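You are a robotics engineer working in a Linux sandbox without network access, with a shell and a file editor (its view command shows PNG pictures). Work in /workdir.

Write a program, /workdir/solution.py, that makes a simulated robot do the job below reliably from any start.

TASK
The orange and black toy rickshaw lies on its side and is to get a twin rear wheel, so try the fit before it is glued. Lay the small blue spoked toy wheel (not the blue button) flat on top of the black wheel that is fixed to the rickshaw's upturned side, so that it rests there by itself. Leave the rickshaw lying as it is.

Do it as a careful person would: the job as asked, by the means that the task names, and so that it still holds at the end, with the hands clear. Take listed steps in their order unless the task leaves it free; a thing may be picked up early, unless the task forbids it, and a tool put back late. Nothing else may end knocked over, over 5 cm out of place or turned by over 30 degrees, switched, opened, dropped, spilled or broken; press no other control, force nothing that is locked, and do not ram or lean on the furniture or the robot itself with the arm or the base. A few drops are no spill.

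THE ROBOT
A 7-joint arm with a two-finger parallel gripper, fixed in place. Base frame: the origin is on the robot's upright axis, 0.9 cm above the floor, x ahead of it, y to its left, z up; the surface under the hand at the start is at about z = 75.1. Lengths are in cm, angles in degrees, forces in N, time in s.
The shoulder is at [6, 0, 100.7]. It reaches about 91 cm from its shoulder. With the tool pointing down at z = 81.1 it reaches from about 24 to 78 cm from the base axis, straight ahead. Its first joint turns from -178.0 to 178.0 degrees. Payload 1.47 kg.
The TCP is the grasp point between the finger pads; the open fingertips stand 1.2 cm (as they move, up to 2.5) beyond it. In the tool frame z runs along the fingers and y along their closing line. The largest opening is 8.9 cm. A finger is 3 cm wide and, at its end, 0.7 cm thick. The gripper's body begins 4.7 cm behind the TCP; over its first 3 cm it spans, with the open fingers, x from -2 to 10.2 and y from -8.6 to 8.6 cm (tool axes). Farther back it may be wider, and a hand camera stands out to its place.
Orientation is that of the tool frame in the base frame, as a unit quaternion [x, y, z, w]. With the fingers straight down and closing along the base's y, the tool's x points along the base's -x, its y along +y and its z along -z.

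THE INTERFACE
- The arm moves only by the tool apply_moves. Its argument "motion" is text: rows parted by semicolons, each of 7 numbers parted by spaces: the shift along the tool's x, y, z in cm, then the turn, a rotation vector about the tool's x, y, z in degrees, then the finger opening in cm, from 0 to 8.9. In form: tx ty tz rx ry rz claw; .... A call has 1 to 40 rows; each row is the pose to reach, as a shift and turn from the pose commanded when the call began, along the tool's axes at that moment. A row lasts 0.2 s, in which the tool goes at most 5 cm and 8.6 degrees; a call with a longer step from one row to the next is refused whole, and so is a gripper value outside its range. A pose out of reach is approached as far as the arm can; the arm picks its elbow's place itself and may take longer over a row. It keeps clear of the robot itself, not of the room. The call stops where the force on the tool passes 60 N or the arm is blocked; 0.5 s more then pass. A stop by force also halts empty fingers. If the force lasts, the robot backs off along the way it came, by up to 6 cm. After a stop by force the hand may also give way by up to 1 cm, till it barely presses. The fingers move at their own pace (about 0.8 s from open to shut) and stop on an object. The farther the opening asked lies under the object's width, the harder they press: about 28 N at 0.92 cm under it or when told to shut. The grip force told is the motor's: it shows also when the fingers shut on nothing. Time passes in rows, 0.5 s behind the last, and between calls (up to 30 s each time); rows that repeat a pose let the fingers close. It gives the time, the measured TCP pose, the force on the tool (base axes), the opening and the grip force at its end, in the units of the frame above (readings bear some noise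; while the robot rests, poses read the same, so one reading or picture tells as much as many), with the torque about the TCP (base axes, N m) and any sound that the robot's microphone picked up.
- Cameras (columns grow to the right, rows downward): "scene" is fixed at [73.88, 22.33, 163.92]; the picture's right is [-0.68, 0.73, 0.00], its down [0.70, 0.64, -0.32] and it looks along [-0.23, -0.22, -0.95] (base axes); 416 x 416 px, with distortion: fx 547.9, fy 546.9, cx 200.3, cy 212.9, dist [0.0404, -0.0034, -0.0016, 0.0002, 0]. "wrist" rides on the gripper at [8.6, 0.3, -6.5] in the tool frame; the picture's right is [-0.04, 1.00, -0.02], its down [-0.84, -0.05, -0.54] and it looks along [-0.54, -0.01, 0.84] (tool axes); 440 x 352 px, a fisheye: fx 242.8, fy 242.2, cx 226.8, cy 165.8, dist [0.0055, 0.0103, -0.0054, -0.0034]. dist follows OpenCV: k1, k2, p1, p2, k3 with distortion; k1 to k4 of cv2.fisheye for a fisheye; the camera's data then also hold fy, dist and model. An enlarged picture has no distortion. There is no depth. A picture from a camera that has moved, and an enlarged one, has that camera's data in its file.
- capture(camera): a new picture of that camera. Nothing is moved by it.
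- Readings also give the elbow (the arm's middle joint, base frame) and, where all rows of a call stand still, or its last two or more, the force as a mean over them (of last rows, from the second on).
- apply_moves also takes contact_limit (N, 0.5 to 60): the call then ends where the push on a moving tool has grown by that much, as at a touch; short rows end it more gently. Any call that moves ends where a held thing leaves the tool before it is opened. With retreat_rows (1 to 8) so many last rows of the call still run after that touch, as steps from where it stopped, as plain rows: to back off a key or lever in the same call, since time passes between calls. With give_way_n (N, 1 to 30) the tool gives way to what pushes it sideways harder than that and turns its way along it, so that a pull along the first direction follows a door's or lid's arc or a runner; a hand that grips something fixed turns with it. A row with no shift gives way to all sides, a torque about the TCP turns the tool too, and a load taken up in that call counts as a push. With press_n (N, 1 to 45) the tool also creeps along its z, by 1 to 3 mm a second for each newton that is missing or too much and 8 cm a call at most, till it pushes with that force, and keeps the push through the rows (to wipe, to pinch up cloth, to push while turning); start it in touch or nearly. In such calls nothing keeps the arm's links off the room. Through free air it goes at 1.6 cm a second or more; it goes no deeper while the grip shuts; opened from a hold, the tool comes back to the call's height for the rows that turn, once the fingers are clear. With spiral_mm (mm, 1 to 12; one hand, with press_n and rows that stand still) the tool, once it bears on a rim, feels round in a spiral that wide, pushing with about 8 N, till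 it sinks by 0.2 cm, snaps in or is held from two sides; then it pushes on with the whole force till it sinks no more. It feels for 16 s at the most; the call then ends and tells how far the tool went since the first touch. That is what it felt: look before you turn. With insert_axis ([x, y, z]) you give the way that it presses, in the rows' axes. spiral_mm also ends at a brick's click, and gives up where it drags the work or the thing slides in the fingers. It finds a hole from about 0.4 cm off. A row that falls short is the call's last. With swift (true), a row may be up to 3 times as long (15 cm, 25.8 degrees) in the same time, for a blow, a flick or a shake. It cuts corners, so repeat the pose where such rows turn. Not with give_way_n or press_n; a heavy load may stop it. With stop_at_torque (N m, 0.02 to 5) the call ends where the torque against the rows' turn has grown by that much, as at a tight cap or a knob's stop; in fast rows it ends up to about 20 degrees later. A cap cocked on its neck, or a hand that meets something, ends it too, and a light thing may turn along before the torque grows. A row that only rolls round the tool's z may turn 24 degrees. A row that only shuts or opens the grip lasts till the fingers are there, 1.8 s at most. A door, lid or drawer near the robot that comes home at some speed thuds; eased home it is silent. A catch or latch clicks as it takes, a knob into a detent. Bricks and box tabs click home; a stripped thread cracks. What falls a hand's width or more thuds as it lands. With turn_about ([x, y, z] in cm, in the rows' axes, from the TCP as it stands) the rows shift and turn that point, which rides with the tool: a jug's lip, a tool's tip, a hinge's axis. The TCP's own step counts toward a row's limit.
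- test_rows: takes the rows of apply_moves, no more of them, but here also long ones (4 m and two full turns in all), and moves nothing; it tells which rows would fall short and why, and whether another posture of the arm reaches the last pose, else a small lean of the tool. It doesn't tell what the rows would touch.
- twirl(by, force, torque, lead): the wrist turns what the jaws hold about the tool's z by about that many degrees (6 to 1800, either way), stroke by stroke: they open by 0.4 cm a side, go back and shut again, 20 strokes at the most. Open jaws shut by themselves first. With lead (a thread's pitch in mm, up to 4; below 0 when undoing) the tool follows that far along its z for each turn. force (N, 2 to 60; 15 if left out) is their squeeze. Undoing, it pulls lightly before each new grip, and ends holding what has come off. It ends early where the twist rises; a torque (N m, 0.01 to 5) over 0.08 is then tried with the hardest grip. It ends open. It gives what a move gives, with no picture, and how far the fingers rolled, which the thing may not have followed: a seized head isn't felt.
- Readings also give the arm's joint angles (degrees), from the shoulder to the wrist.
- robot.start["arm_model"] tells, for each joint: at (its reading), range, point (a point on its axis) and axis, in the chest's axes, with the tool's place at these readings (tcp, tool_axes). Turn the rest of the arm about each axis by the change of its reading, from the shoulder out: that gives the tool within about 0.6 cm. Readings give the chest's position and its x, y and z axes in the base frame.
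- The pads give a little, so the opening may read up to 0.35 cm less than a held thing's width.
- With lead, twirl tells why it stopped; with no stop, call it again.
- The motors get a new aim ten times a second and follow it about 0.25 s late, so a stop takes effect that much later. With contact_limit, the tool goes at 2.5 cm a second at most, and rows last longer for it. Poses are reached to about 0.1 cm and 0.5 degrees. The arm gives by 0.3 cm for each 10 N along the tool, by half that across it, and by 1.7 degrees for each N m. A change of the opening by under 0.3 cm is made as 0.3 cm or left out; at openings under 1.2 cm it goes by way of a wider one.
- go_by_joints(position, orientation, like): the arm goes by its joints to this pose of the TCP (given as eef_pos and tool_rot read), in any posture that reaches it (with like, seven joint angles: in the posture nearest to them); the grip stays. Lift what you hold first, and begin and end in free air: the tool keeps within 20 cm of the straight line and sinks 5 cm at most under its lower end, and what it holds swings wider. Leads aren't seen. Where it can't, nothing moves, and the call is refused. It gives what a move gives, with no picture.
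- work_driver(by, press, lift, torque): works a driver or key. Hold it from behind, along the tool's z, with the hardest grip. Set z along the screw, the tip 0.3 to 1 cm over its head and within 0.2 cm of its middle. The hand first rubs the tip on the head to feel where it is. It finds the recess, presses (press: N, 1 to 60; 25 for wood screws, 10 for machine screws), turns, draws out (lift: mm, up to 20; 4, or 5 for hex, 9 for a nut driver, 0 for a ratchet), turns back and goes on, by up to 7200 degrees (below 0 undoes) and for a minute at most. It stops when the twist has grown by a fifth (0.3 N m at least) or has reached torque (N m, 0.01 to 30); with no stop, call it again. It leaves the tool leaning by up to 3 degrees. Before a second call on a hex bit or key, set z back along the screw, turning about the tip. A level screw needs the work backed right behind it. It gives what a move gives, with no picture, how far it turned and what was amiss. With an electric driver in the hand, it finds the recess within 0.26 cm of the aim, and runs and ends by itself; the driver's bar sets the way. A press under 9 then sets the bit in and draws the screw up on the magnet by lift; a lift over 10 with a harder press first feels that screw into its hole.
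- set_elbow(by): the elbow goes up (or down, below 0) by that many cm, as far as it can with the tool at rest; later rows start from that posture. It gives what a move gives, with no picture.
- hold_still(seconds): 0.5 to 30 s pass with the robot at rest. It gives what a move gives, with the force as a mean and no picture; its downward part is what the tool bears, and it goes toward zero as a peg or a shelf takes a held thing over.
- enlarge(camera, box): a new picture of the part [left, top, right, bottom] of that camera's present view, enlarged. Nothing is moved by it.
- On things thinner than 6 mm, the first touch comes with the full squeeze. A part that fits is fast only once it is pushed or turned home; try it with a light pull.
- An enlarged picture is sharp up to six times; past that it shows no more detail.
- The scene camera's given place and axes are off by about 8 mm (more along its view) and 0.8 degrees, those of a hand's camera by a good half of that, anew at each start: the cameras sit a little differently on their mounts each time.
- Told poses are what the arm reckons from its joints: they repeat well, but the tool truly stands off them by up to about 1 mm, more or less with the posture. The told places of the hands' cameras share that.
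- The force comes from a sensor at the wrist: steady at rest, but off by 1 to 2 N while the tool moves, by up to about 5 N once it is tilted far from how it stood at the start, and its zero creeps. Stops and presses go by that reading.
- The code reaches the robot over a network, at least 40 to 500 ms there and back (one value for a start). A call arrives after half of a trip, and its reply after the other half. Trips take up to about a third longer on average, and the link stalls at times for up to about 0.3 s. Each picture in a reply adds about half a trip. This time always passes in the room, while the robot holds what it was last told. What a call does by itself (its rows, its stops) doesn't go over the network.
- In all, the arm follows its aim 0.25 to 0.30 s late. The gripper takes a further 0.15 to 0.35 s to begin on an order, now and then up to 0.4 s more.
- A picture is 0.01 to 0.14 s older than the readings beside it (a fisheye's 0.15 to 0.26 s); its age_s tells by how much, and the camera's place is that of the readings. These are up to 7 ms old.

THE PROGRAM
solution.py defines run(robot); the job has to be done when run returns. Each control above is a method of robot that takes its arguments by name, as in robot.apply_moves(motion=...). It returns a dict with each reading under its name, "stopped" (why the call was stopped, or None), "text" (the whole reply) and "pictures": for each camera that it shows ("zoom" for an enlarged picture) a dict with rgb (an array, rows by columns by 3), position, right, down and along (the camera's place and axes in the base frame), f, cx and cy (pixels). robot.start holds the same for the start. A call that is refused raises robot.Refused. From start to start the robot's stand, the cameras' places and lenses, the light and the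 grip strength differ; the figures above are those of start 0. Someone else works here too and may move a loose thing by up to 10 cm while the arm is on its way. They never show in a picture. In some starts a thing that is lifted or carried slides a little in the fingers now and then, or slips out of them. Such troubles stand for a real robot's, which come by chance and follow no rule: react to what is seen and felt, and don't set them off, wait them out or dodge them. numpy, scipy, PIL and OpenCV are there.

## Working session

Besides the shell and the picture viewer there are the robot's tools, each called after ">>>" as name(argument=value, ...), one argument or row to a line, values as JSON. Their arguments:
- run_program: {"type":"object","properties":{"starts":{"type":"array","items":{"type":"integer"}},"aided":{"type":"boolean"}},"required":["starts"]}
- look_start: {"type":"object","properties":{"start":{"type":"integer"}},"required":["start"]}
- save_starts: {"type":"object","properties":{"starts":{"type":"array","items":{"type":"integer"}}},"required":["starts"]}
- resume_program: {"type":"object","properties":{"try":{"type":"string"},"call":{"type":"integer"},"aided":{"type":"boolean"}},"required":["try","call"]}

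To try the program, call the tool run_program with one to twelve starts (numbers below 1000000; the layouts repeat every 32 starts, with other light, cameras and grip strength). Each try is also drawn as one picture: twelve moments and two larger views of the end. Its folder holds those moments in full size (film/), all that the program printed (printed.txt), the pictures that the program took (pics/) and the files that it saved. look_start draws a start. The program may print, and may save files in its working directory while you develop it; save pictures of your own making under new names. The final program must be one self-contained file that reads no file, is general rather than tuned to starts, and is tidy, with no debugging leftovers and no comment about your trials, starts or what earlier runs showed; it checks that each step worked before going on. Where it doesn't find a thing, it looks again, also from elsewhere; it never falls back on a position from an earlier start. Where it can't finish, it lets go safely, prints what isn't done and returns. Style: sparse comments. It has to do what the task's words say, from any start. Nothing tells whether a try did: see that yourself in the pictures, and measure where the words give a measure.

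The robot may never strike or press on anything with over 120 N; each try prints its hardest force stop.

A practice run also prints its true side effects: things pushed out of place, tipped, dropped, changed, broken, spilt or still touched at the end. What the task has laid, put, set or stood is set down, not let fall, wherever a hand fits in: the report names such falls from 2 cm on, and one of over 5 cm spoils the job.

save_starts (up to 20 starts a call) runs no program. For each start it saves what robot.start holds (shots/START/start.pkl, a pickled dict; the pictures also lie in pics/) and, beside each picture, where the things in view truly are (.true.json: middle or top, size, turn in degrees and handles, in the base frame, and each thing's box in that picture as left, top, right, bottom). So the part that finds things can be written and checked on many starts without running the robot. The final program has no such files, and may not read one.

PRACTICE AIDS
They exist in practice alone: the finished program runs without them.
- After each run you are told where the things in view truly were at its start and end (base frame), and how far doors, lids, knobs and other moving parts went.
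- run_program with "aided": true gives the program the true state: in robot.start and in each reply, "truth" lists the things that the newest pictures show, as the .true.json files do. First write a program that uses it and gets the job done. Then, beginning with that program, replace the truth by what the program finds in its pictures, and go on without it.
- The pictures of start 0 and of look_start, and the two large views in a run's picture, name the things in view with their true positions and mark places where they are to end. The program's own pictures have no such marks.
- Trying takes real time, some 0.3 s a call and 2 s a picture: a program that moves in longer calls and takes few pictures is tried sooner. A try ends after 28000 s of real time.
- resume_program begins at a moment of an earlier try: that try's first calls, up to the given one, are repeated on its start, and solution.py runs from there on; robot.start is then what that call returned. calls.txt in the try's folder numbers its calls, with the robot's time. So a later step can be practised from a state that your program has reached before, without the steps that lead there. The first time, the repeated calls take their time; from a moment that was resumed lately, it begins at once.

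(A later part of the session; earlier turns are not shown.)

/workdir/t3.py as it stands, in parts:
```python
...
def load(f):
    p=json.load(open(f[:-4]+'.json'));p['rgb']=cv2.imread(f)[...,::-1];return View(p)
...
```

```bash
cd /workdir && cat build.sh && cat vis.py
```

```text
cd /workdir
if [ "$1" = final ]; then cat vis.py act.py | grep -v '#DBG' > solution.py
else cat vis.py act.py dev.py | sed "s/#DBG //; s/^DROP = None/DROP = ${1:-None}/" > solution.py; fi
python3 -m py_compile solution.py
"""Lay the blue spoked toy wheel flat on the black wheel of the rickshaw that lies on its side."""
from functools import partial

import cv2
import numpy as np
from scipy import ndimage, signal
from scipy.optimize import least_squares
from scipy.spatial.transform import Rotation

UP = np.array([0.0, 0.0, 1.0])
SHOULDER = np.array([6.0, 0.0, 100.7])
ROUGH_TABLE = 76.0                # only aims the first looks; heights are measured
WHEEL_R, WHEEL_T = 0.85, 0.55
SPOKE_DEPTH = 0.33                # from above, the spokes show this far under the wheel's face
SPOKE_TOP = 0.18                  # aslant, in the fingers, they show this far over its centre
RICKSHAW_H = 5.0
TIP_Z, TIP_X = 2.55, 1.55         # corner of a nearly shut fingertip, tool frame
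WIDE, OPEN, SHUT = 8.9, 2.7, 0.7
OFF_PAPER = 0.12                  # lift that keeps shutting fingers from rucking the newspaper
CARRY = 1.2                       # height at which the wheel crosses the free table


def unit(v):
    return v / np.linalg.norm(v, axis=-1, keepdims=True)


def turn(rotvec):
    return Rotation.from_rotvec(rotvec).as_matrix()


def level_distance(a, b):
    return float(np.hypot(a[0] - b[0], a[1] - b[1]))


def at_height(place, z):
    return np.array([place[0], place[1], z])


class View:
    """A picture with its camera; shift and twist correct the told camera pose (base axes)."""

    def __init__(self, picture, shift=(0, 0, 0), twist=(0, 0, 0)):
        self.rgb = np.asarray(picture["rgb"], np.float32)
        self.pos = np.asarray(picture["position"], float) + shift
        self.axes = turn(twist) @ np.column_stack([picture[k] for k in ("right", "down", "along")])
        self.focal = np.array([picture["f"], picture.get("fy") or picture["f"]])
        self.middle = np.array([picture["cx"], picture["cy"]])
        self.size = np.array(self.rgb.shape[1::-1])
        self.model = picture.get("model")
        self.dist = np.asarray(picture["dist"], float) if self.model else None

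    def project(self, points):
        c = (np.asarray(points, float) - self.pos) @ self.axes
        if self.model == "fisheye":
            r = np.maximum(np.hypot(c[..., :1], c[..., 1:2]), 1e-9)
            a = np.arctan2(r, c[..., 2:])
            bend = np.polyval([*self.dist[::-1], 1], np.minimum(a, 1.3) ** 2)
            return c[..., :2] / r * a * bend * self.focal + self.middle
        xy = c[..., :2] / np.maximum(c[..., 2:], 1e-3)
        if self.model:
            r2 = np.minimum((xy ** 2).sum(-1, keepdims=True), 1.0)
            xy = xy * (1 + self.dist[0] * r2 + self.dist[1] * r2 ** 2)
        return xy * self.focal + self.middle

    def ray(self, pixels):
        xy = (np.asarray(pixels, float) - self.middle) / self.focal
        seen = r = np.maximum(np.linalg.norm(xy, axis=-1, keepdims=True), 1e-9)
        if self.model:
            terms = self.dist[:4] if self.model == "fisheye" else self.dist[:2]
            for _ in range(6):
                r = seen / np.polyval([*terms[::-1], 1], r ** 2)
        angle = r if self.model == "fisheye" else np.arctan(r)
        return np.concatenate([xy / seen * np.sin(angle), np.cos(angle)], -1) @ self.axes.T

    def on_level(self, pixels, z):
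        d = self.ray(pixels)
        return self.pos + d * (z - self.pos[2]) / np.minimum(d[..., 2:], -1e-3)

    def shows(self, point, margin=4):
        pixel = self.project(point)
        return bool(np.all(pixel > margin) and np.all(pixel < self.size - margin))

    def plan(self, centre, half, step):
        """The level square round centre as seen from above, and the place of each of its pixels."""
        span = np.arange(-half, half + step / 2, step)
        x, y = np.meshgrid(span, span)
        places = centre + np.stack([x, y, 0 * x], -1)
        pixels = self.project(places).astype(np.float32)
        stride = np.linalg.norm(np.diff(pixels[len(span) // 2], axis=0), axis=1).mean()
        source = cv2.GaussianBlur(self.rgb, (0, 0), max(0.3, 0.45 * stride))
        return cv2.remap(source, pixels, None, cv2.INTER_LINEAR, borderMode=cv2.BORDER_REPLICATE), places


def colour_cast(rgb):
    """The tint of the picture's bright, dull parts (table, paper)."""
    pixels = rgb[::3, ::3].reshape(-1, 3)
    top = pixels.max(1)
    dull = (pixels.min(1) > 0.55 * top) & (top < 250) & (top > 0.4 * np.percentile(top, 90))
    return np.median(pixels[dull] / pixels[dull].mean(1, keepdims=True), axis=0) if dull.sum() >= 50 else 1.0


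def balanced(rgb):
    return rgb / colour_cast(rgb)


def blueness(rgb):
    return np.log((rgb[..., 2] + 6) / (np.maximum(rgb[..., 0], rgb[..., 1]) + 6))


def blobs(mask, least):
    """The pixels (column, row) of each patch of the mask."""
    labels, _ = ndimage.label(mask, np.ones((3, 3)))
    for number, box in enumerate(ndimage.find_objects(labels), 1):
        rows, columns = np.nonzero(labels[box] == number)
        if len(rows) >= least:
            yield np.column_stack([columns + box[1].start, rows + box[0].start])


def surroundings(shape, pixels, near, far):
    """Mask of what lies between near and far pixels from a patch."""
    outside = np.ones(shape[:2], np.uint8)
    outside[pixels[:, 1], pixels[:, 0]] = 0
    gap = cv2.distanceTransform(outside, cv2.DIST_L2, 3)
    return (gap > near) & (gap < max(far, near + 2))


def coloured_share(pixels):
    return np.mean(pixels.min(1) + 10 < 0.55 * (pixels.max(1) + 10))


def blue_spots(view, table):
    """Blue patches of about the wheel's size, as (score, place)."""
    rgb = balanced(view.rgb)
    blue = blueness(cv2.GaussianBlur(rgb, (0, 0), 0.8))
    found = []
    for pixels in blobs(blue > 0.17, 8):
        place = view.on_level(pixels.mean(0), table + WHEEL_T / 2)
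        distance = np.linalg.norm(place - view.pos)
        narrow, wide = 4 * distance * np.sqrt(np.abs(np.linalg.eigvalsh(np.cov(view.ray(pixels).T))[1:]))
        strength = np.percentile(blue[pixels[:, 1], pixels[:, 0]], 75)
        if 1.0 < wide < 3.2 and narrow > 0.25 * wide and strength > 0.22:
            misfit = np.log(wide / (2 * WHEEL_R)) / 0.3
            clutter = coloured_share(rgb[surroundings(rgb.shape, pixels, 2, 2.5 * view.focal[0] / distance)])
            found.append((min(2 * strength, 1) / (1 + misfit ** 2) / (1 + 20 * clutter), place))
    return found


def orange_mask(rgb):
    hue, saturation, value = cv2.split(cv2.cvtColor(cv2.GaussianBlur(rgb, (0, 0), 0.8), cv2.COLOR_RGB2HSV))
    return (hue > 19) & (hue < 40) & (saturation > 0.68) & (value > 40)


def orange_bodies(view, table):
    """Orange patches of about the rickshaw's size with black beside them, as (score, place)."""
    rgb = balanced(view.rgb)
    value = rgb.max(2)
    dark = value < 0.3 * np.percentile(value, 75)
    found = []
    for pixels in blobs(ndimage.binary_closing(orange_mask(rgb), iterations=2), 25):
        place = view.on_level(pixels.mean(0), table + 0.7 * RICKSHAW_H)
        scale = view.focal[0] / np.linalg.norm(place - view.pos)
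        area = len(pixels) / scale ** 2
        if not 4 < area < 70:
            continue
        beside = surroundings(rgb.shape, pixels, 0.5 * scale, 3.0 * scale)
        black = dark[beside].sum() / scale ** 2
        if black > 3:
            found.append((min(area / 12, 1) * min(black / 12, 1) / (1 + 20 * coloured_share(rgb[beside])), place))
    return found


def spokes(view, centre, half, colour=None):
    """The best six-spoked wheel (black, blue or any) within half cm of centre and on its level: (score, place)."""
    step, pad = 0.03, 25
    image, places = view.plan(centre, half + pad * step, step)
    places = places[pad:-pad, pad:-pad]
    image = cv2.GaussianBlur(image, (0, 0), 0.8).astype(float)
    tone = 5 * blueness(image) if colour == "blue" else np.sqrt(image.mean(2) + 2)
    span = np.arange(-pad, pad + 1) * step
    x, y = np.meshgrid(span, span)
    radius, angle = np.hypot(x, y), np.arctan2(y, x)
    ring = np.clip((0.15 - np.abs(radius - 0.37)) / 0.06, 0, 1)
    waves = []
    for sector in np.arange(6) * np.pi / 3:
        weight = ring * np.maximum(np.cos(angle - sector) - 0.7, 0)
        weight /= weight.sum()
        kernel = weight * np.exp(6j * angle)
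        mean, square, wave = (signal.fftconvolve(a, k, "valid")
                              for a, k in ((tone, weight), (tone ** 2, weight), (tone, kernel)))
        waves.append((wave - mean * kernel.sum()) * np.sqrt(2 / (np.abs(square - mean ** 2) + 0.01)))
    whole = np.mean(waves, 0)
    strength = np.abs(whole)
    weakest = np.real(np.array(waves) * np.conj(whole)).min(0) / (strength + 1e-9)
    score = (strength + weakest) / 2 * (np.linalg.norm(places - centre, axis=-1) < half)
    tyre = np.abs(radius - 0.68) < 0.07
    tyre = tyre / tyre.sum()
    if colour == "blue":
        score *= np.clip(signal.fftconvolve(blueness(image / colour_cast(view.rgb)), tyre, "valid") / 0.15, 0, 1)
    elif colour == "black":
        shade = signal.fftconvolve(image.mean(2), tyre, "valid") / (np.percentile(view.rgb, 85) + 1)
        score *= np.clip((0.6 - shade) / 0.15, 0, 1)
    best = np.unravel_index(score.argmax(), score.shape)
    weight = np.maximum(strength - 0.7 * strength[best], 0) + 1e-9
    weight *= np.linalg.norm(places - places[best], axis=-1) < 0.15
    return score[best], np.tensordot(weight, places, 2) / weight.sum()


AROUND = np.linspace(0, 2 * np.pi, 48, endpoint=False)
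NORMALS = np.column_stack([np.cos(AROUND), np.sin(AROUND)])
TYRE = np.vstack([np.column_stack([WHEEL_R * r * NORMALS, np.full(len(NORMALS), WHEEL_T * z)])
                  for r, z in ((0.86, -0.5), (1.0, -0.28), (1.0, 0.28), (0.86, 0.5))])


def outline_of(view, centre, scale):
    """For each of NORMALS, the outermost pixel of a wheel that lies flat at centre."""
    pixels = view.project(centre + scale * TYRE)
    return pixels[(pixels @ NORMALS.T).argmax(0)]


def flat_blue_wheel(view, guess, scale, within, leeway):
    """Match a flat blue wheel's outline within so many cm of guess, its size free by leeway: (score, centre)."""
    rgb = cv2.GaussianBlur(balanced(view.rgb), (0, 0), 1.3)
    blue = blueness(rgb)
    slope = np.stack(np.gradient(np.log(rgb[..., :2].mean(2) + 6) - 2 * blue)[::-1], -1)
    slope /= np.linalg.norm(slope, axis=-1, keepdims=True) + 0.04
    distance = np.linalg.norm(guess - view.pos)
    per_cm = view.focal[0] / distance
    grid = np.stack(np.meshgrid(*map(np.arange, view.size)), -1)
    weight = np.clip(cv2.blur(blue, (int(1.3 * per_cm),) * 2) / 0.15, 0, 1)
    weight *= np.linalg.norm(grid - view.project(guess), axis=-1) < within * per_cm
    shape = outline_of(view, guess, scale) - view.project(guess)
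    pad = int(np.abs(shape).max() * np.exp(leeway)) + 2
    if pad > view.size.min():
        return 0.0, guess
    slope = np.pad(slope, ((pad, pad), (pad, pad), (0, 0)))
    best = (0.0, guess)
    for size in np.exp(np.arange(-leeway, leeway + 1e-6, 0.02)):
        score = weight * sum(slope[v:v + view.size[1], u:u + view.size[0]] @ normal for (u, v), normal
                             in zip(np.rint(size * shape).astype(int) + pad, NORMALS.astype(np.float32)))
        peak = np.unravel_index(score.argmax(), score.shape)
        if score[peak] / len(NORMALS) > best[0]:
            best = (score[peak] / len(NORMALS), view.pos + view.ray(grid[peak]) * distance / size)
    score, centre = best

    lines = outline_of(view, centre, scale)[:, None] + np.arange(-4, 4.1, 0.25)[:, None] * NORMALS[:, None]
    profile = cv2.remap(rgb, lines.astype(np.float32), None, cv2.INTER_CUBIC, borderMode=cv2.BORDER_REPLICATE)
    change = np.gradient(ndimage.gaussian_filter1d(profile, 2, axis=1, mode="nearest"), axis=1)
    edge = lines[np.arange(len(lines)), (change @ [1, 1, -1.6]).argmax(1)]
    fit = least_squares(lambda at: ((outline_of(view, at, scale) - edge) * NORMALS).sum(1), centre, loss="cauchy")
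    return score, fit.x


def tilted_blue_wheel(view, guess):
    """Centre and axle direction of a blue wheel that stands on its rim or leans, seen from above; else two Nones."""
    step = 0.04
    image, places = view.plan(guess, 5.5, step)
    for pixels in blobs(ndimage.binary_closing(blueness(balanced(image)) > 0.25, iterations=4), 200):
        middle, sides, angle = cv2.minAreaRect(pixels.astype(np.float32))
        whole = 4 < pixels.min() and pixels.max() < len(image) - 5
        if whole and 1.35 < step * max(sides) < 2.15:
            angle = np.radians(angle + 90 * (sides[0] > sides[1]))
            rise = (step * min(sides) - WHEEL_T) / (2 * WHEEL_R)
            return places[int(middle[1]), int(middle[0])], np.array([np.cos(angle), np.sin(angle), rise])
    return None, None


def clutter_round(view, centre, half):
    """Points (100 to the cm2) on things round centre: large patches count as tall, small black ones as low."""
    image, places = view.plan(centre, half, 0.1)
    image = balanced(image)
    value = image.max(2)
    dark = value < 0.28 * np.percentile(value, 85)
    odd = (dark | (image.min(2) < 0.3 * value)) & (np.linalg.norm(places - centre, axis=-1) > 1.3 * WHEEL_R)
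    points = [np.zeros((0, 3))]
    for pixels in blobs(ndimage.binary_opening(odd, np.ones((2, 2))), 40):
        patch = tuple(pixels.T[::-1])
        if len(pixels) > 700:
            points.append(places[patch] + (view.pos - places[patch]) * RICKSHAW_H / (view.pos[2] - centre[2]))
        elif dark[patch].mean() > 0.7:
            points.append(places[patch])
    return np.concatenate(points)


def likeness(before, after, centre):
    """Correlation of two pictures round the wheel, the wheel itself left out."""
    tones = []
    for view in (before, after):
        image, places = view.plan(centre, 2.0, 0.1)
        tone = cv2.GaussianBlur(np.log(image.mean(2) + 10), (0, 0), 1.0)
        tones.append(tone[np.linalg.norm(places - centre, axis=-1) > 1.4 * WHEEL_R])
    return np.corrcoef(tones)[0, 1]
```

```bash
cd /workdir && cat act.py
```

```text
def bearing(place):
    return np.degrees(np.arctan2(place[1] - SHOULDER[1], place[0] - SHOULDER[0]))


def attitude(heading, lean, swing=0.0):
    """Fingers down with their tips leaning towards heading; the camera is on that side, or swung round from it."""
    return Rotation.from_euler("ZYZ", [heading, -lean, swing], degrees=True).as_matrix() @ np.diag([1.0, -1.0, -1.0])


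def fingertips(rotation, opening):
    """The outer corners of the fingertips from the TCP, base axes."""
    return np.array([(x, y * (opening / 2 + 0.7), TIP_Z) for x in (-TIP_X, TIP_X) for y in (-1, 1)]) @ rotation.T


def seat(lean):
    """Where the wheel's centre belongs in the tool frame while it and the fingertips stand on one level."""
    a = np.radians(lean)
    inset = np.clip(0.08 / max(np.tan(a), 1e-3), 0.42, 1.2)
    return np.array([-TIP_X, 0, TIP_Z]) + attitude(0, lean).T @ [inset, 0, WHEEL_T / 2]


class Setback(Exception):
    """A step did not work; the job can be taken up again."""


class Stuck(Exception):
    """The job can't be finished."""


class Arm:
    def __init__(self, robot):
        self.robot = robot
        self.grip = min(robot.start["gripper_width"], WIDE)
        self.mount = np.zeros(6)   # shift and twist of the wrist camera off its told pose, tool frame
        self.note(robot.start)
        self.lens = View(robot.start["pictures"]["wrist"])
        self.eye = self.rot.T @ (self.lens.pos - self.pos)
        self.eye_axes = self.rot.T @ self.lens.axes

    def note(self, reply):
        self.pos = np.array(reply["eef_pos"], float)
        self.rot = Rotation.from_quat(reply["tool_rot"]).as_matrix()
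        self.width = reply["gripper_width"]
        self.push = reply["ft_force"][2]
        return reply["stopped"]

    def rows(self, position, rotation=None, stride=3.5, rest=1):
        shift = self.rot.T @ (position - self.pos)
        twist = np.zeros(3) if rotation is None else Rotation.from_matrix(self.rot.T @ rotation).as_rotvec(degrees=True)
        count = int(np.clip(np.ceil(max(np.linalg.norm(shift) / stride, np.linalg.norm(twist) / 8)), 1, 37))
        shares = [*((np.arange(count) + 0.5) / count), *[1] * (1 + rest)]
        return "; ".join(" ".join(f"{v:.3f}" for v in (*(s * shift), *(s * twist), self.grip)) for s in shares)

    def reaches(self, position, rotation):
        return "fall short" not in self.robot.test_rows(motion=self.rows(position, rotation, rest=0))["text"]

    def move(self, position, rotation=None, stride=3.5):
        """Tells whether the tool got there."""
        stopped = self.note(self.robot.apply_moves(motion=self.rows(position, rotation, stride)))
        return not stopped and np.linalg.norm(self.pos - position) < 1.0

    def rise_to(self, z, stride=2.0):
        if self.pos[2] < z - 0.3:
            self.move(np.array([*self.pos[:2], z]), stride=stride)

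    def swing(self, position, rotation):
        """Go by the joints, into the posture with the elbow up and the wrist unwound."""
        self.note(self.robot.go_by_joints(position=position.tolist(),
                                          orientation=Rotation.from_matrix(rotation).as_quat().tolist(),
                                          like=[float(bearing(position)), 0, 0, 120, 0, 30, 0]))

    def feel_down(self, goal, limit, stride):
        """Sink towards goal; tells whether something was touched. Noise can stop the hand, so a touch must repeat."""
        last, width = np.inf, self.width
        while self.note(self.robot.apply_moves(motion=self.rows(goal, stride=stride), contact_limit=limit)):
            if self.width < width - 0.38:
                break
            if last - self.pos[2] < 0.1:
                return True
            last = self.pos[2]
            goal = at_height(goal, min(goal[2], last - 0.3))
        return False

        self.grip = opening
        self.note(self.robot.apply_moves(motion=self.rows(self.pos, rest=2)))

    def corrected(self, picture):
        return View(picture, self.rot @ self.mount[:3], self.rot @ self.mount[3:])

    def wide_view(self):
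        return self.corrected(self.robot.capture(camera="wrist")["pictures"]["wrist"])

    def views(self):
        return self.wide_view(), View(self.robot.capture(camera="scene")["pictures"]["scene"])

    def close_up(self, place, half):
        """An enlarged wrist picture of what lies within half cm of place."""
        lens = self.lens
        lens.pos, lens.axes = self.pos + self.rot @ self.eye, self.rot @ self.eye_axes
        reach = int(np.clip(half * lens.focal[0] / np.linalg.norm(place - lens.pos), 37, 110))
        u, v = np.clip(lens.project(place), reach, lens.size - reach).astype(int).tolist()
        reply = self.robot.enlarge(camera="wrist", box=[u - reach, v - reach, u + reach, v + reach])
        return self.corrected(reply["pictures"]["zoom"])

    def told(self, view, point):
        """The sight line to a point as the uncorrected camera gives it."""
        return self.rot, view.pos - self.rot @ self.mount[:3], turn(-self.rot @ self.mount[3:]) @ (point - view.pos)

    def crossing(self, sights):
        """The point nearest to all the sight lines, and how far the worst one misses it."""
        origins = np.array([pos + rot @ self.mount[:3] for rot, pos, _ in sights])
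        lines = [turn(rot @ self.mount[3:]) @ unit(line) for rot, _, line in sights]
        across = np.array([np.eye(3) - np.outer(line, line) for line in lines])
        point = np.linalg.lstsq(across.sum(0), np.einsum("nij,nj->i", across, origins), rcond=None)[0]
        return point, np.linalg.norm(np.einsum("nij,nj->ni", across, point - origins), axis=1).max()


class Job:
    def __init__(self, robot):
        self.arm = Arm(robot)
        self.table = ROUGH_TABLE
        self.calibrated = False
        self.scale = 1.0           # the blue wheel's size against WHEEL_R
        self.blue = None           # centre of the blue wheel, where last seen lying
        self.black = None          # middle of the black wheel's upper face
        self.held = None           # centre of the gripped wheel, tool frame
        self.gripped = None        # the same as it was when the fingers shut
        self.home = None           # where the blue wheel first lay
        self.last_look = None      # pose and picture of the black wheel just before laying
        self.blue_sights, self.black_sights = [], []
        self.axle = None           # direction of the blue wheel's axle while it does not lie flat
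        self.clutter = np.zeros((0, 3))
        self.blocked = []          # swings at which the fingers did not get down beside it
        self.lean = 0.0
        wrist, scene = (View(robot.start["pictures"][name]) for name in ("wrist", "scene"))
        hints = self.hints(orange_bodies, (wrist, scene), 0.3) or self.hints(blue_spots, (wrist, scene), 0.3)
        self.ahead = bearing(hints[0] if hints else scene.on_level(scene.middle, self.table))

    # Finding things

    def hints(self, finder, views, least):
        found = sorted((hint for view in views for hint in finder(view, self.table)), key=lambda hint: -hint[0])
        return [place for score, place in found if score > least and 15 < level_distance(place, SHOULDER) < 93]

    def survey(self, swing=0):
        heading = self.ahead + swing
        self.arm.rise_to(self.table + 14)
        position = SHOULDER + 50 * attitude(heading, 0)[:, 0]
        self.arm.swing(at_height(position, self.table + 26), attitude(heading, 48))

    def search(self, finder, inspect, name):
        """Inspect the likeliest places, as seen from here and then from other standpoints."""
        tried = []
        standpoints = [lambda: None, *(partial(self.survey, swing) for swing in (0, 35, -35))]
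        if self.black is not None:
            standpoints.insert(2, partial(self.look_down_on, self.black, 26))
        for least in (0.3, 0.04):
            for go in standpoints:
                go()
                for _ in range(3):
                    fresh = [place for place in self.hints(finder, self.arm.views(), least)
                             if sum(level_distance(place, old) < 2.5 for old in tried) < 2]
                    if not fresh:
                        break
                    tried.append(fresh[0])
                    if inspect(fresh[0]):
                        return
        raise Stuck(f"{name} was not found")

    def look_down_on(self, place, height, side=0.0):
        """Bring the wrist camera that high over a place."""
        arm = self.arm
        lean = np.interp(level_distance(place, SHOULDER), [25, 45, 75, 90], [12, 20, 28, 45])
        rotation = attitude(bearing(place), lean)
        position = place + height * UP + side * rotation[:, 1] - rotation @ arm.eye
        arm.rise_to(min(position[2], self.table + 10))
        arm.grip = WIDE
        arm.move(position, rotation)

    def cross_spokes(self, guess, within, colour):
        """Sight a wheel's spokes from two sides; gives the middle of its upper face (or None) and the sight lines."""
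        arm, sights = self.arm, []
        for side in (-4.5, 4.5, 0):
            self.look_down_on(guess, 19, side)
            view = arm.close_up(guess, within + 0.9)
            score, point = spokes(view, guess, within, colour)
            #DBG print('  %sspokes %.2f' % ('B' * (colour == 'blue'), score), point)
            if score > 0.45:
                sights.append(arm.told(view, point))
            if len(sights) == 2:
                point, miss = arm.crossing(sights)
                #DBG print('  face', point + SPOKE_DEPTH * UP, 'miss %.3f' % miss)
                return (point + SPOKE_DEPTH * UP if miss < 0.15 else None), sights
        return None, sights

    def inspect_rickshaw(self, place):
        place = at_height(place, self.table + RICKSHAW_H - SPOKE_DEPTH)
        self.look_down_on(place, 22)
        view = self.arm.close_up(place, 7.5)
        rows, columns = np.nonzero(ndimage.binary_opening(orange_mask(balanced(view.rgb)), iterations=3))
        if len(rows) < 500:
            return False
        score, guess = spokes(view, view.on_level([np.median(columns), np.median(rows)], place[2]), 7.5, "black")
        #DBG print('  rickshaw spokes %.2f' % score, guess)
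        if score < 0.5:
            return False
        face, sights = self.cross_spokes(guess, 1.6, "black")
        if face is None or abs(face[2] - self.table - RICKSHAW_H) > 2.4:
            return False
        self.black, self.black_sights, self.ahead = face, sights, bearing(face)
        return True

    def inspect_blue(self, place):
        for _ in range(2):
            self.look_down_on(place, 21)
            view = self.arm.close_up(place, 6)
            score, centre = flat_blue_wheel(view, place, self.scale, 5, 0.32)
            spoked, _ = spokes(view, centre + 0.1 * UP, 0.3, "blue")
            #DBG print('  inspect blue %.2f spokes %.2f' % (score, spoked), centre)
            self.axle = None
            if score < 0.5 or spoked < 0.45:
                centre, self.axle = tilted_blue_wheel(view, at_height(place, self.table + WHEEL_R))
                if centre is None or not self.calibrated:
                    return False
            if level_distance(centre, place) < 1.2:
                break
            place = centre
        if self.calibrated and self.axle is None:
            face, _ = self.cross_spokes(centre, 1.8, "blue")
            raised = face is not None and face[2] > self.table + WHEEL_T + 0.45
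            centre = view.on_level(view.project(centre), (face[2] if raised else self.table + WHEEL_T) - WHEEL_T / 2)
        self.blue, self.clutter = centre, clutter_round(view, centre, 5.5)
        return True

    def find_black(self):
        self.search(orange_bodies, self.inspect_rickshaw, "the rickshaw's black wheel")

    def find_blue(self):
        if self.blue is None or not self.inspect_blue(self.blue):
            self.search(blue_spots, self.inspect_blue, "the blue spoked wheel")

    def sight_blue(self, within):
        """Look again at the lying blue wheel; gives its place on its level."""
        view = self.arm.close_up(self.blue, within + 1.1)
        score, centre = flat_blue_wheel(view, self.blue, self.scale, within, 0.04)
        #DBG print('  blue %.2f' % score, centre)
        if score < 0.55:
            raise Setback("the blue wheel is no longer where it was seen")
        self.blue_sights.append(self.arm.told(view, centre))
        return view.on_level(view.project(centre), self.blue[2])

    # Learning where the wrist camera truly sits

    def fit_mount(self, height=None):
        """Fit the camera's mounting and the blue wheel's place to its sightings, and to its felt height if known."""
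        def error(x):
            parts = [x[:3] / 0.4, x[3:6] / 0.008, [(x[6] - 1) / 0.06, 0 if height is None else (x[9] - height) / 0.03]]
            for rot, pos, line in self.blue_sights:
                line = x[6] * turn(rot @ x[3:6]) @ line
                miss = pos + rot @ x[:3] + line - x[7:]
                parts.append((miss - 0.88 * (miss @ unit(line)) * unit(line)) / 0.04)
            return np.concatenate(parts)

        fit = least_squares(error, [0, 0, 0, 0, 0, 0, 1, *self.blue], loss="soft_l1", f_scale=1.5)
        #DBG print('  mount', fit.x[:3], np.degrees(fit.x[3:6]), 'scale %.3f' % fit.x[6], fit.x[7:], 'worst %.2f' % np.abs(fit.fun).max())
        if np.abs(fit.fun).max() > 6:
            raise Setback("the views of the blue wheel disagree")
        self.arm.mount, self.scale, self.blue = fit.x[:6], fit.x[6], fit.x[7:]
        self.table = self.blue[2] - WHEEL_T / 2
        self.black = self.arm.crossing(self.black_sights)[0] + SPOKE_DEPTH * UP

    def calibrate(self):
        self.blue_sights = []
        for swing, lean, back in ((0, 20, 7), (65, self.lean, 0), (-65, self.lean, 0), (0, self.lean, -1)):
            heading = bearing(self.blue) + swing
            self.arm.move(self.blue + 8.5 * UP - back * attitude(heading, 0)[:, 0], attitude(heading, lean))
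            self.sight_blue(2.5)
        self.fit_mount()

    # Taking the wheel

    def least_lean(self, place, swing=0.0, least=0.0):
        """The least lean at which the fingertips reach a place with some room to spare."""
        beyond = place + 1.0 * attitude(bearing(place), 0)[:, 0] + 3 * UP
        for lean in np.arange(max(least, 2 * (level_distance(place, SHOULDER) - 71)), 46, 2.0):
            rotation = attitude(bearing(place), lean, swing)
            if self.arm.reaches(beyond - rotation @ seat(lean), rotation):
                return lean
        raise Stuck("a wheel is out of reach")

    def crowding(self, swing, front):
        """The clutter (cm2) in the way of open fingers whose front edge stands that far past the wheel's centre."""
        x, y, z = ((self.clutter - self.blue) @ attitude(bearing(self.blue), 0, swing)).T
        return np.sum((np.abs(x - front + TIP_X) < TIP_X + 0.3) & (np.abs(y) < 2.2 + 0.26 * z)) / 100

    def pull_clear(self):
        """Take the wheel by the fingers' front edge and set it down farther from what is next to it."""
        def cost(swing):
            margins = sum(self.crowding(swing, front) for front in (0.8, 1.2, -1.5, -4.5))
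            failures = sum(abs(swing - old) < 30 for old in self.blocked)
            return self.crowding(swing, 0.45) + 0.1 * margins + abs(swing) / 500 + 0.5 * failures

        arm = self.arm
        swing = min(range(-100, 101, 10), key=cost)
        forward = attitude(bearing(self.blue), 0, swing)[:, 0]
        rotation = attitude(bearing(self.blue), self.least_lean(self.blue - 2 * forward, swing), swing)
        target = at_height(self.blue - rotation @ [TIP_X - 0.45, 0, TIP_Z],
                           self.table - fingertips(rotation, OPEN)[:, 2].min())
        #DBG print('  pull', swing, 'cost %.2f' % cost(swing), self.blue, target)
        arm.grip = OPEN
        arm.move(target - 2 * forward + 6.5 * UP, rotation)
        if not arm.feel_down(target + 2 * UP, 2.0, 0.3):
            arm.feel_down(target - 0.8 * UP, 2.0, 0.12)
        if arm.pos[2] > target[2] + 0.35:
            self.blocked.append(swing)
            raise Setback("the fingers did not come down beside the wheel")
        flat = self.axle is None
        arm.move(arm.pos + (OFF_PAPER if flat else 0.5) * UP)
        spot = arm.pos - 5 * forward
        arm.set_grip(SHUT if flat else 0.0)
        arm.move(arm.pos + CARRY * (UP - 0.6 * forward), stride=0.4)
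        arm.move(spot + CARRY * UP, stride=0.8)
        arm.feel_down(spot + 0.1 * UP, 2.0, 0.12)
        arm.set_grip(OPEN)
        self.blue, self.blocked = self.blue - 5 * forward, []

    def topple(self):
        """Tip a wheel that stands on its rim over onto its face."""
        arm, centre = self.arm, self.blue
        axle = at_height(self.axle, 0)
        axle *= 1 if axle @ (self.home - centre) > 0 else -1
        swing = (np.degrees(np.arctan2(axle[1], axle[0])) - bearing(centre)) % 180 - 90
        rotation = attitude(bearing(centre), self.least_lean(centre - 2 * axle + 3 * UP, swing), swing)
        tips = fingertips(rotation, 0.0)
        run_up = ((tips - tips.mean(0)) @ axle).max() + 0.9
        start = at_height(centre - tips.mean(0) - run_up * axle, self.table + 0.7 - tips[:, 2].min())
        #DBG print('  topple', centre, axle)
        arm.grip = 0.0
        arm.move(start + 6 * UP, rotation)
        if not arm.feel_down(start, 2.0, 0.3):
            arm.move(arm.pos + 1.3 * axle, stride=0.2)
        self.blue = at_height(centre + 1.2 * axle, self.table + WHEEL_T / 2)

    def raised(self):
        return self.axle is None and self.blue[2] > self.table + WHEEL_T

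    def cramped(self):
        if self.axle is None:
            return self.crowding(0, TIP_X - seat(self.lean)[0] + 0.2) > 0.1
        x, y, z = (self.clutter - self.blue).T
        return self.axle[2] > 0.25 or np.sum(np.hypot(x, y) < 2.9 + 0.26 * z) > 10

    def make_room(self):
        """Get a wheel that has fallen to lie flat, with room for the fingers."""
        for _ in range(5):
            if (self.blocked or self.cramped()) and not self.raised():
                self.pull_clear()
            elif self.axle is not None:
                self.topple()
            else:
                return
            self.find_blue()
        raise Setback("the blue wheel does not lie free")

    def pick(self):
        """Take the wheel with the hand leaning as it must over the black wheel, so that the wheel stays level."""
        arm, raised = self.arm, self.raised()
        self.lean = self.least_lean(self.blue + 2 * UP, least=self.lean)
        rotation, spot = attitude(bearing(self.blue), self.lean), seat(self.lean)
        arm.grip = OPEN
        arm.move(at_height(self.blue, max(self.table + 6.5, self.blue[2] + 2)) - rotation @ spot, rotation)
        if not len(self.clutter):
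            self.blue = self.sight_blue(1.2)
        for _ in range(3):
            target = self.blue - arm.rot @ spot
            arm.move(at_height(target, arm.pos[2] if len(self.clutter) else target[2] + 1.5), stride=1.5)
            touched = arm.feel_down(target + (0.15 if raised else -1.2) * UP, 2.0, 0.12)
            off = self.blue - arm.pos - arm.rot @ spot
            #DBG print('  touch', touched, 'off', off)
            if not (touched or raised) or abs(off[2]) > (0.3 if self.calibrated else 1.2):
                self.blocked.append(0)
                raise Setback("the fingers did not come down beside the wheel")
            if not self.calibrated:
                self.fit_mount(self.blue[2] - off[2])
            off = arm.rot.T @ (self.blue - arm.pos) - spot
            #DBG print('  seat off', off)
            if abs(off[0]) < 0.14 and abs(off[1]) < 0.3:
                break
            arm.move(arm.pos + 0.8 * UP, stride=0.5)
        if level_distance(self.blue, self.home) > 5 and touched:
            arm.move(arm.pos + OFF_PAPER * UP)
        arm.set_grip(SHUT)
        if abs(arm.width - 2 * WHEEL_R * self.scale) > 0.35:
            arm.set_grip(OPEN)
            raise Setback("the fingers did not take the wheel")
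        self.held = self.gripped = arm.rot.T @ (self.blue - arm.pos) * [1, 0, 1]
        self.calibrated, self.blocked = True, []
        arm.move(arm.pos + CARRY * UP, stride=0.5)
        self.feel_held()

    # Carrying and laying

    def feel_held(self):
        if self.arm.width < 2 * WHEEL_R * self.scale - 0.38:
            self.held, self.blue = None, at_height(self.arm.pos, self.table + RICKSHAW_H / 2)
            self.arm.note(self.arm.robot.hold_still(seconds=2))
            raise Setback("the wheel has left the fingers")

    def see_held(self):
        """Measure how the wheel sits in the fingers; gives its centre in the base frame."""
        arm = self.arm
        self.feel_held()
        first = arm.pos + arm.rot @ self.gripped
        view = arm.close_up(first, 2.0)
        score, hub = spokes(view, first + SPOKE_TOP * UP, 0.6)
        centre = hub - SPOKE_TOP * UP
        #DBG print('  hub %.2f' % score)
        if score < 0.4:
            score, centre = flat_blue_wheel(view, first, self.scale, 0.8, 0.0)
        #DBG print('  held %.2f' % score, arm.rot.T @ (centre - arm.pos), 'level', arm.rot.T @ (view.on_level(view.project(centre), first[2]) - first))
        if score < 0.35:
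            raise Setback("the wheel does not sit flat in the fingers")
        # One view gives a line; of the points on it, the one nearest to a plain sag is taken.
        options = view.on_level(view.project(centre), first[2] - np.linspace(0, 0.3, 16)[:, None])
        centre = min(options, key=lambda point: level_distance(point, first))
        self.held = arm.rot.T @ (centre - arm.pos)
        return centre

    def carry(self, place, stride=1.2):
        rotation = attitude(bearing(place), self.lean)
        arrived = self.arm.move(place - rotation @ self.held, rotation, stride)
        self.feel_held()
        if not arrived:
            raise Setback("the hand did not get where it was sent")

    def lift_to(self, z):
        self.arm.rise_to(z - (self.arm.rot @ self.held)[2], 1.0)
        self.feel_held()

    def skim(self, place):
        """Carry the wheel low towards a place, the last stretch only if it looks free."""
        way = unit(place - self.blue - CARRY * UP)
        if level_distance(place, self.blue) > 10:
            self.carry(place - 8 * way)
            #DBG print('  way', len(clutter_round(self.arm.wide_view(), at_height(place - way, self.table), 3.5)))
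            if len(clutter_round(self.arm.wide_view(), at_height(place - way, self.table), 3.5)) > 500:
                return
        self.carry(place)

    def approach(self):
        """Carry the wheel low up to the rickshaw, raise it and sight the black wheel from right above."""
        arm = self.arm
        eye = attitude(0, self.lean) @ (arm.eye - self.held)
        back = np.clip(eye[0] - (eye[2] + 1.5) * np.tan(np.radians(max(15 - self.lean, 0))), 6, 7)
        axes = attitude(bearing(self.black), 0)
        station = self.black + 1.5 * UP - back * axes[:, 0]
        ahead, aside, _ = (station - self.blue) @ axes
        if not len(self.clutter) and ahead > 0 and abs(aside) < 14:
            self.skim(at_height(station, self.blue[2] + CARRY))
        self.lift_to(station[2])
        self.carry(station)
        view = arm.close_up(self.black, 2.3)
        score, point = spokes(view, self.black - SPOKE_DEPTH * UP, 1.2, "black")
        #DBG print('  last spokes %.2f' % score, point + SPOKE_DEPTH * UP, 'before', self.black)
        if score < 0.5:
            self.black = None
            raise Setback("the black wheel is no longer where it was seen")
        self.black = point + SPOKE_DEPTH * UP
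        self.last_look = arm.pos, arm.rot, view

    def lay(self):
        arm = self.arm
        goal = self.black + WHEEL_T / 2 * UP
        self.carry(goal + UP)
        for _ in range(3):
            off = goal - self.see_held()
            for _ in range(4):
                arm.move(arm.pos + off + 0.6 * UP, stride=0.4)
                off = goal - self.see_held()
                if np.hypot(*off[:2]) < 0.09:
                    break
            free = arm.push
            touched = arm.feel_down(arm.pos + (off[2] - 0.45) * UP, 1.5, 0.04)
            off = goal - self.see_held()
            #DBG print('  laid', touched, 'off', off, 'push %.1f' % (arm.push - free))
            if touched and np.hypot(*off[:2]) < 0.2 and abs(off[2]) < 0.35:
                break
            arm.move(arm.pos + 0.7 * UP, stride=0.3)
        else:
            self.black = None
            raise Setback("the wheel did not come to bear on the black wheel")
        # A pressed rickshaw rocks up against the fingers, which would drag it as they open.
        arm.move(arm.pos + 0.13 * UP)
        #DBG print('  unloaded %.1f' % (arm.push - free)); self.see_held()
        arm.set_grip(OPEN)
        self.held, self.blue = None, goal
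        arm.move(arm.pos + 2.5 * UP, stride=0.6)

    def in_place(self):
        goal = self.black + WHEEL_T / 2 * UP
        return level_distance(self.blue, goal) < 0.3 and abs(self.blue[2] - goal[2]) < 0.4

    def check(self):
        """The rickshaw must look as it did before laying, with the blue wheel flat over the black one."""
        (position, rotation, before), self.last_look = self.last_look, None
        self.arm.move(position + UP, rotation, 1.5)
        self.arm.move(position, stride=1.0)
        alike = likeness(before, self.arm.close_up(self.black, 2.3), self.black)
        face, _ = self.cross_spokes(self.blue, 1.2, "blue")
        if face is None:
            raise Setback("the blue wheel has not stayed on the black one")
        self.blue = face - WHEEL_T / 2 * UP
        #DBG print('  result', self.blue - self.black - WHEEL_T / 2 * UP, 'alike %.2f' % alike)
        if alike < 0.6 or not self.in_place():
            raise Setback("the blue wheel does not lie squarely on the black one")

    def put_back(self):
        """Set a wheel that is still held down on the table."""
        arm = self.arm
        if self.held is None:
            return
        try:
            if level_distance(arm.pos + arm.rot @ self.held, self.home) > 2:
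                self.lift_to(self.table + RICKSHAW_H + 1.5)
                self.carry(at_height(self.home, self.table + RICKSHAW_H + 1.5))
            arm.feel_down(at_height(arm.pos, self.table - 0.3 - (arm.rot @ self.held)[2]), 2.0, 0.2)
        except Setback:
            if self.held is not None:
                raise Stuck("the hand is blocked with the wheel in it")
        arm.set_grip(OPEN)
        self.held = self.blue = None
        arm.move(arm.pos + 3 * UP, stride=1.0)

    def attempt(self):
        if self.black is None:
            self.find_black()
        self.lean = self.least_lean(self.black, least=4.0)
        #DBG print('  lean', self.lean)
        self.find_blue()
        if not self.calibrated:
            self.home = self.blue
            self.calibrate()
        else:
            self.make_room()
        if not (self.last_look and self.in_place()):
            self.pick()
            self.approach()
            self.lay()
        self.check()

    def do(self):
        self.survey()
        for _ in range(10):
            try:
                return self.attempt()
            except Setback as setback:
                print(f"Trying again: {setback}.")
                self.put_back()
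        raise Stuck("too many tries failed")


def run(robot):
    job = Job(robot)
    try:
        job.do()
        print("Done: the blue wheel rests on the rickshaw's black wheel.")
    except (Stuck, robot.Refused) as reason:
        print(f"Not done: the blue wheel is not laid on the black wheel ({reason}).")
    try:
        job.put_back()
        job.arm.rise_to(job.table + 18)
    except (Stuck, robot.Refused) as reason:
        print(f"The hand could not be taken clear ({reason}).")
```

```bash
cd /workdir && ls; ls shots | head -40; python3 - <<'E'
import json,glob
for f in sorted(glob.glob('shots/*/pics/*scene*.true.json'))[:40]:
    d=json.load(open(f))
    items=d if isinstance(d,list) else d.get('things',d)
    out=[]
    for t in (items if isinstance(items,list) else items.values()):
        n=str(t.get('name'))
        if 'button' in n or 'blue' in n: out.append((n,t.get('size'),t.get('middle') or t.get('top')))
    print(f.split('/')[1],out)
E
```

```text
__pycache__
act.py
act_v1.py
act_v2.py
build.sh
dev.py
head.py
lg.py
mos.py
pics
runs
shots
solution.py
start0
summ.py
t10.py
t2.py
t3.py
t4.py
t5.py
t6.py
t7.py
t8.py
t9.py
tab.py
vis.py
vis_v2.py
zp.py
0
1
10
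11
12
13
14
15
16
17
18
19
2
20
21
22
23
24
25
26
27
28
29
3
30
31
4
5
6
7
8
9
0 []
1 [('blue paint jar', [3.0, 3.0, 3.8], None)]
10 []
11 [('blue paint jar', [3.0, 3.0, 3.8], None)]
12 [('blue paint jar', [3.0, 3.0, 3.8], None)]
13 [('blue paint jar', [3.0, 3.0, 3.8], None)]
14 [('blue paint jar', [3.0, 3.0, 3.8], None)]
15 []
16 [('blue paint jar', [3.0, 3.0, 3.8], None)]
17 []
18 [('blue paint jar', [3.0, 3.0, 3.8], None)]
19 [('blue paint jar', [3.0, 3.0, 3.8], None)]
2 []
20 [('blue paint jar', [3.0, 3.0, 3.8], None)]
21 []
22 [('blue paint jar', [3.0, 3.0, 3.8], None)]
23 [('blue paint jar', [3.0, 3.0, 3.8], None)]
24 []
25 [('blue paint jar', [3.0, 3.0, 3.8], None)]
26 []
27 []
28 [('blue paint jar', [3.0, 3.0, 3.8], None)]
29 [('blue paint jar', [3.0, 3.0, 3.8], None)]
3 [('blue paint jar', [3.0, 3.0, 3.8], None)]
30 [('blue paint jar', [3.0, 3.0, 3.8], None)]
31 [('blue paint jar', [3.0, 3.0, 3.8], None)]
4 [('blue paint jar', [3.0, 3.0, 3.8], None)]
5 []
6 []
7 []
8 []
9 [('blue paint jar', [3.0, 3.0, 3.8], None)]
```

```bash
cd /workdir && ls shots/1/pics shots/1; cat shots/1/pics/*scene*.true.json | head -c 3500; echo; ls runs | tail -5; ls runs/017_* | head -40
```

```text
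shots/1:
pics
start.pkl

shots/1/pics:
000_scene.json
000_scene.png
000_scene.true.json
000_wrist.json
000_wrist.png
000_wrist.true.json
{"time_s": 0.0, "things": [{"name": "toy wheel", "centre": [51.6, 10.4, 77.2], "size": [1.7, 1.7, 0.5], "yaw": -83.0, "tilt": 0, "foot_top_z": [76.9, 77.4], "box": [228, 218, 238, 229]}, {"name": "toy wheel", "centre": [81.8, 11.7, 81.7], "size": [1.7, 1.7, 0.5], "yaw": -73.0, "tilt": 2, "foot_top_z": [81.4, 82.0], "box": [96, 356, 107, 368]}, {"name": "rear axle", "centre": [67.2, -37.7, 78.1], "moves": "turns", "axis": [0.95, 0.32, 0.0], "pivot": [67.2, -37.7, 78.1], "now": 0.0, "shut_open": [0.0, 360.0]}, {"name": "glue gun", "centre": [70.5, -16.1, 79.1], "size": [21.1, 14.4, 3.1], "yaw": 14.0, "tilt": 7, "foot_top_z": [76.2, 82.1], "box": [-6, 124, 106, 214]}, {"name": "toy truck", "centre": [68.3, -41.1, 79.4], "size": [11.3, 4.2, 3.4], "yaw": -71.0, "tilt": 0, "foot_top_z": [77.7, 81.1]}, {"name": "glue gun trigger", "centre": [69.2, -17.9, 79.0], "handles": [[70.3, -17.5, 79.1]], "moves": "slides", "axis": [-0.96, -0.24, -0.12], "now": -0.0, "shut_open": [0.0, 1.4], "box": [31, 168, 55, 189]}, {"name": "glue gun cord", "centre": [66.6, -44.0, 77.6], "corners": [[100.1, -51.3, 82.9], [58.4, -8.5, 77.5], [52.9, -30.2, 77.2], [67.6, -64.8, 77.2]], "top_z": 82.9, "box": [-7, 13, 135, 179]}, {"name": "glue gun stand", "centre": [77.0, -17.2, 79.9], "moves": "turns", "axis": [-0.12, 0.0, 0.99], "pivot": [76.9, -18.3, 79.9], "now": 0.0, "shut_open": [0.0, 80.0], "box": [0, 202, 12, 222]}, {"name": "yellow paint jar", "centre": [76.1, -11.5, 78.8], "size": [3.0, 3.0, 3.8], "yaw": -143.0, "tilt": 0, "foot_top_z": [76.9, 80.7], "box": [25, 223, 49, 243]}, {"name": "clay saucer", "centre": [79.4, -19.0, 77.6], "size": [10.3, 10.3, 1.3], "yaw":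 -83.0, "tilt": 0, "foot_top_z": [76.9, 78.2], "box": [-6, 195, 26, 247]}, {"name": "clay pot", "centre": [72.4, -54.6, 80.4], "size": [8.0, 7.8, 6.9], "yaw": -83.0, "tilt": 0, "foot_top_z": [76.9, 83.8]}, {"name": "red paint jar", "centre": [76.5, -8.3, 78.8], "size": [3.0, 3.0, 3.8], "yaw": -111.0, "tilt": 0, "foot_top_z": [76.9, 80.7], "box": [36, 238, 60, 258]}, {"name": "blue paint jar", "centre": [79.3, -10.5, 78.8], "size": [3.0, 3.0, 3.8], "yaw": -153.0, "tilt": 0, "foot_top_z": [76.9, 80.7], "box": [14, 241, 38, 260]}, {"name": "ceramic tile", "centre": [82.1, -38.8, 77.3], "size": [10.0, 10.0, 0.7], "yaw": -88.0, "tilt": 0, "foot_top_z": [76.9, 77.6]}]}
017_start105
017_start106
017_start107
017_start108
017_start109
runs/017_start100:
calls.txt
film
film.png
pics
printed.txt
solution.py

runs/017_start101:
calls.txt
film
film.png
pics
printed.txt
solution.py

runs/017_start102:
calls.txt
film
film.png
pics
printed.txt
solution.py

runs/017_start103:
calls.txt
film
film.png
pics
printed.txt
solution.py

runs/017_start104:
calls.txt
film
film.png
pics
printed.txt
solution.py
```

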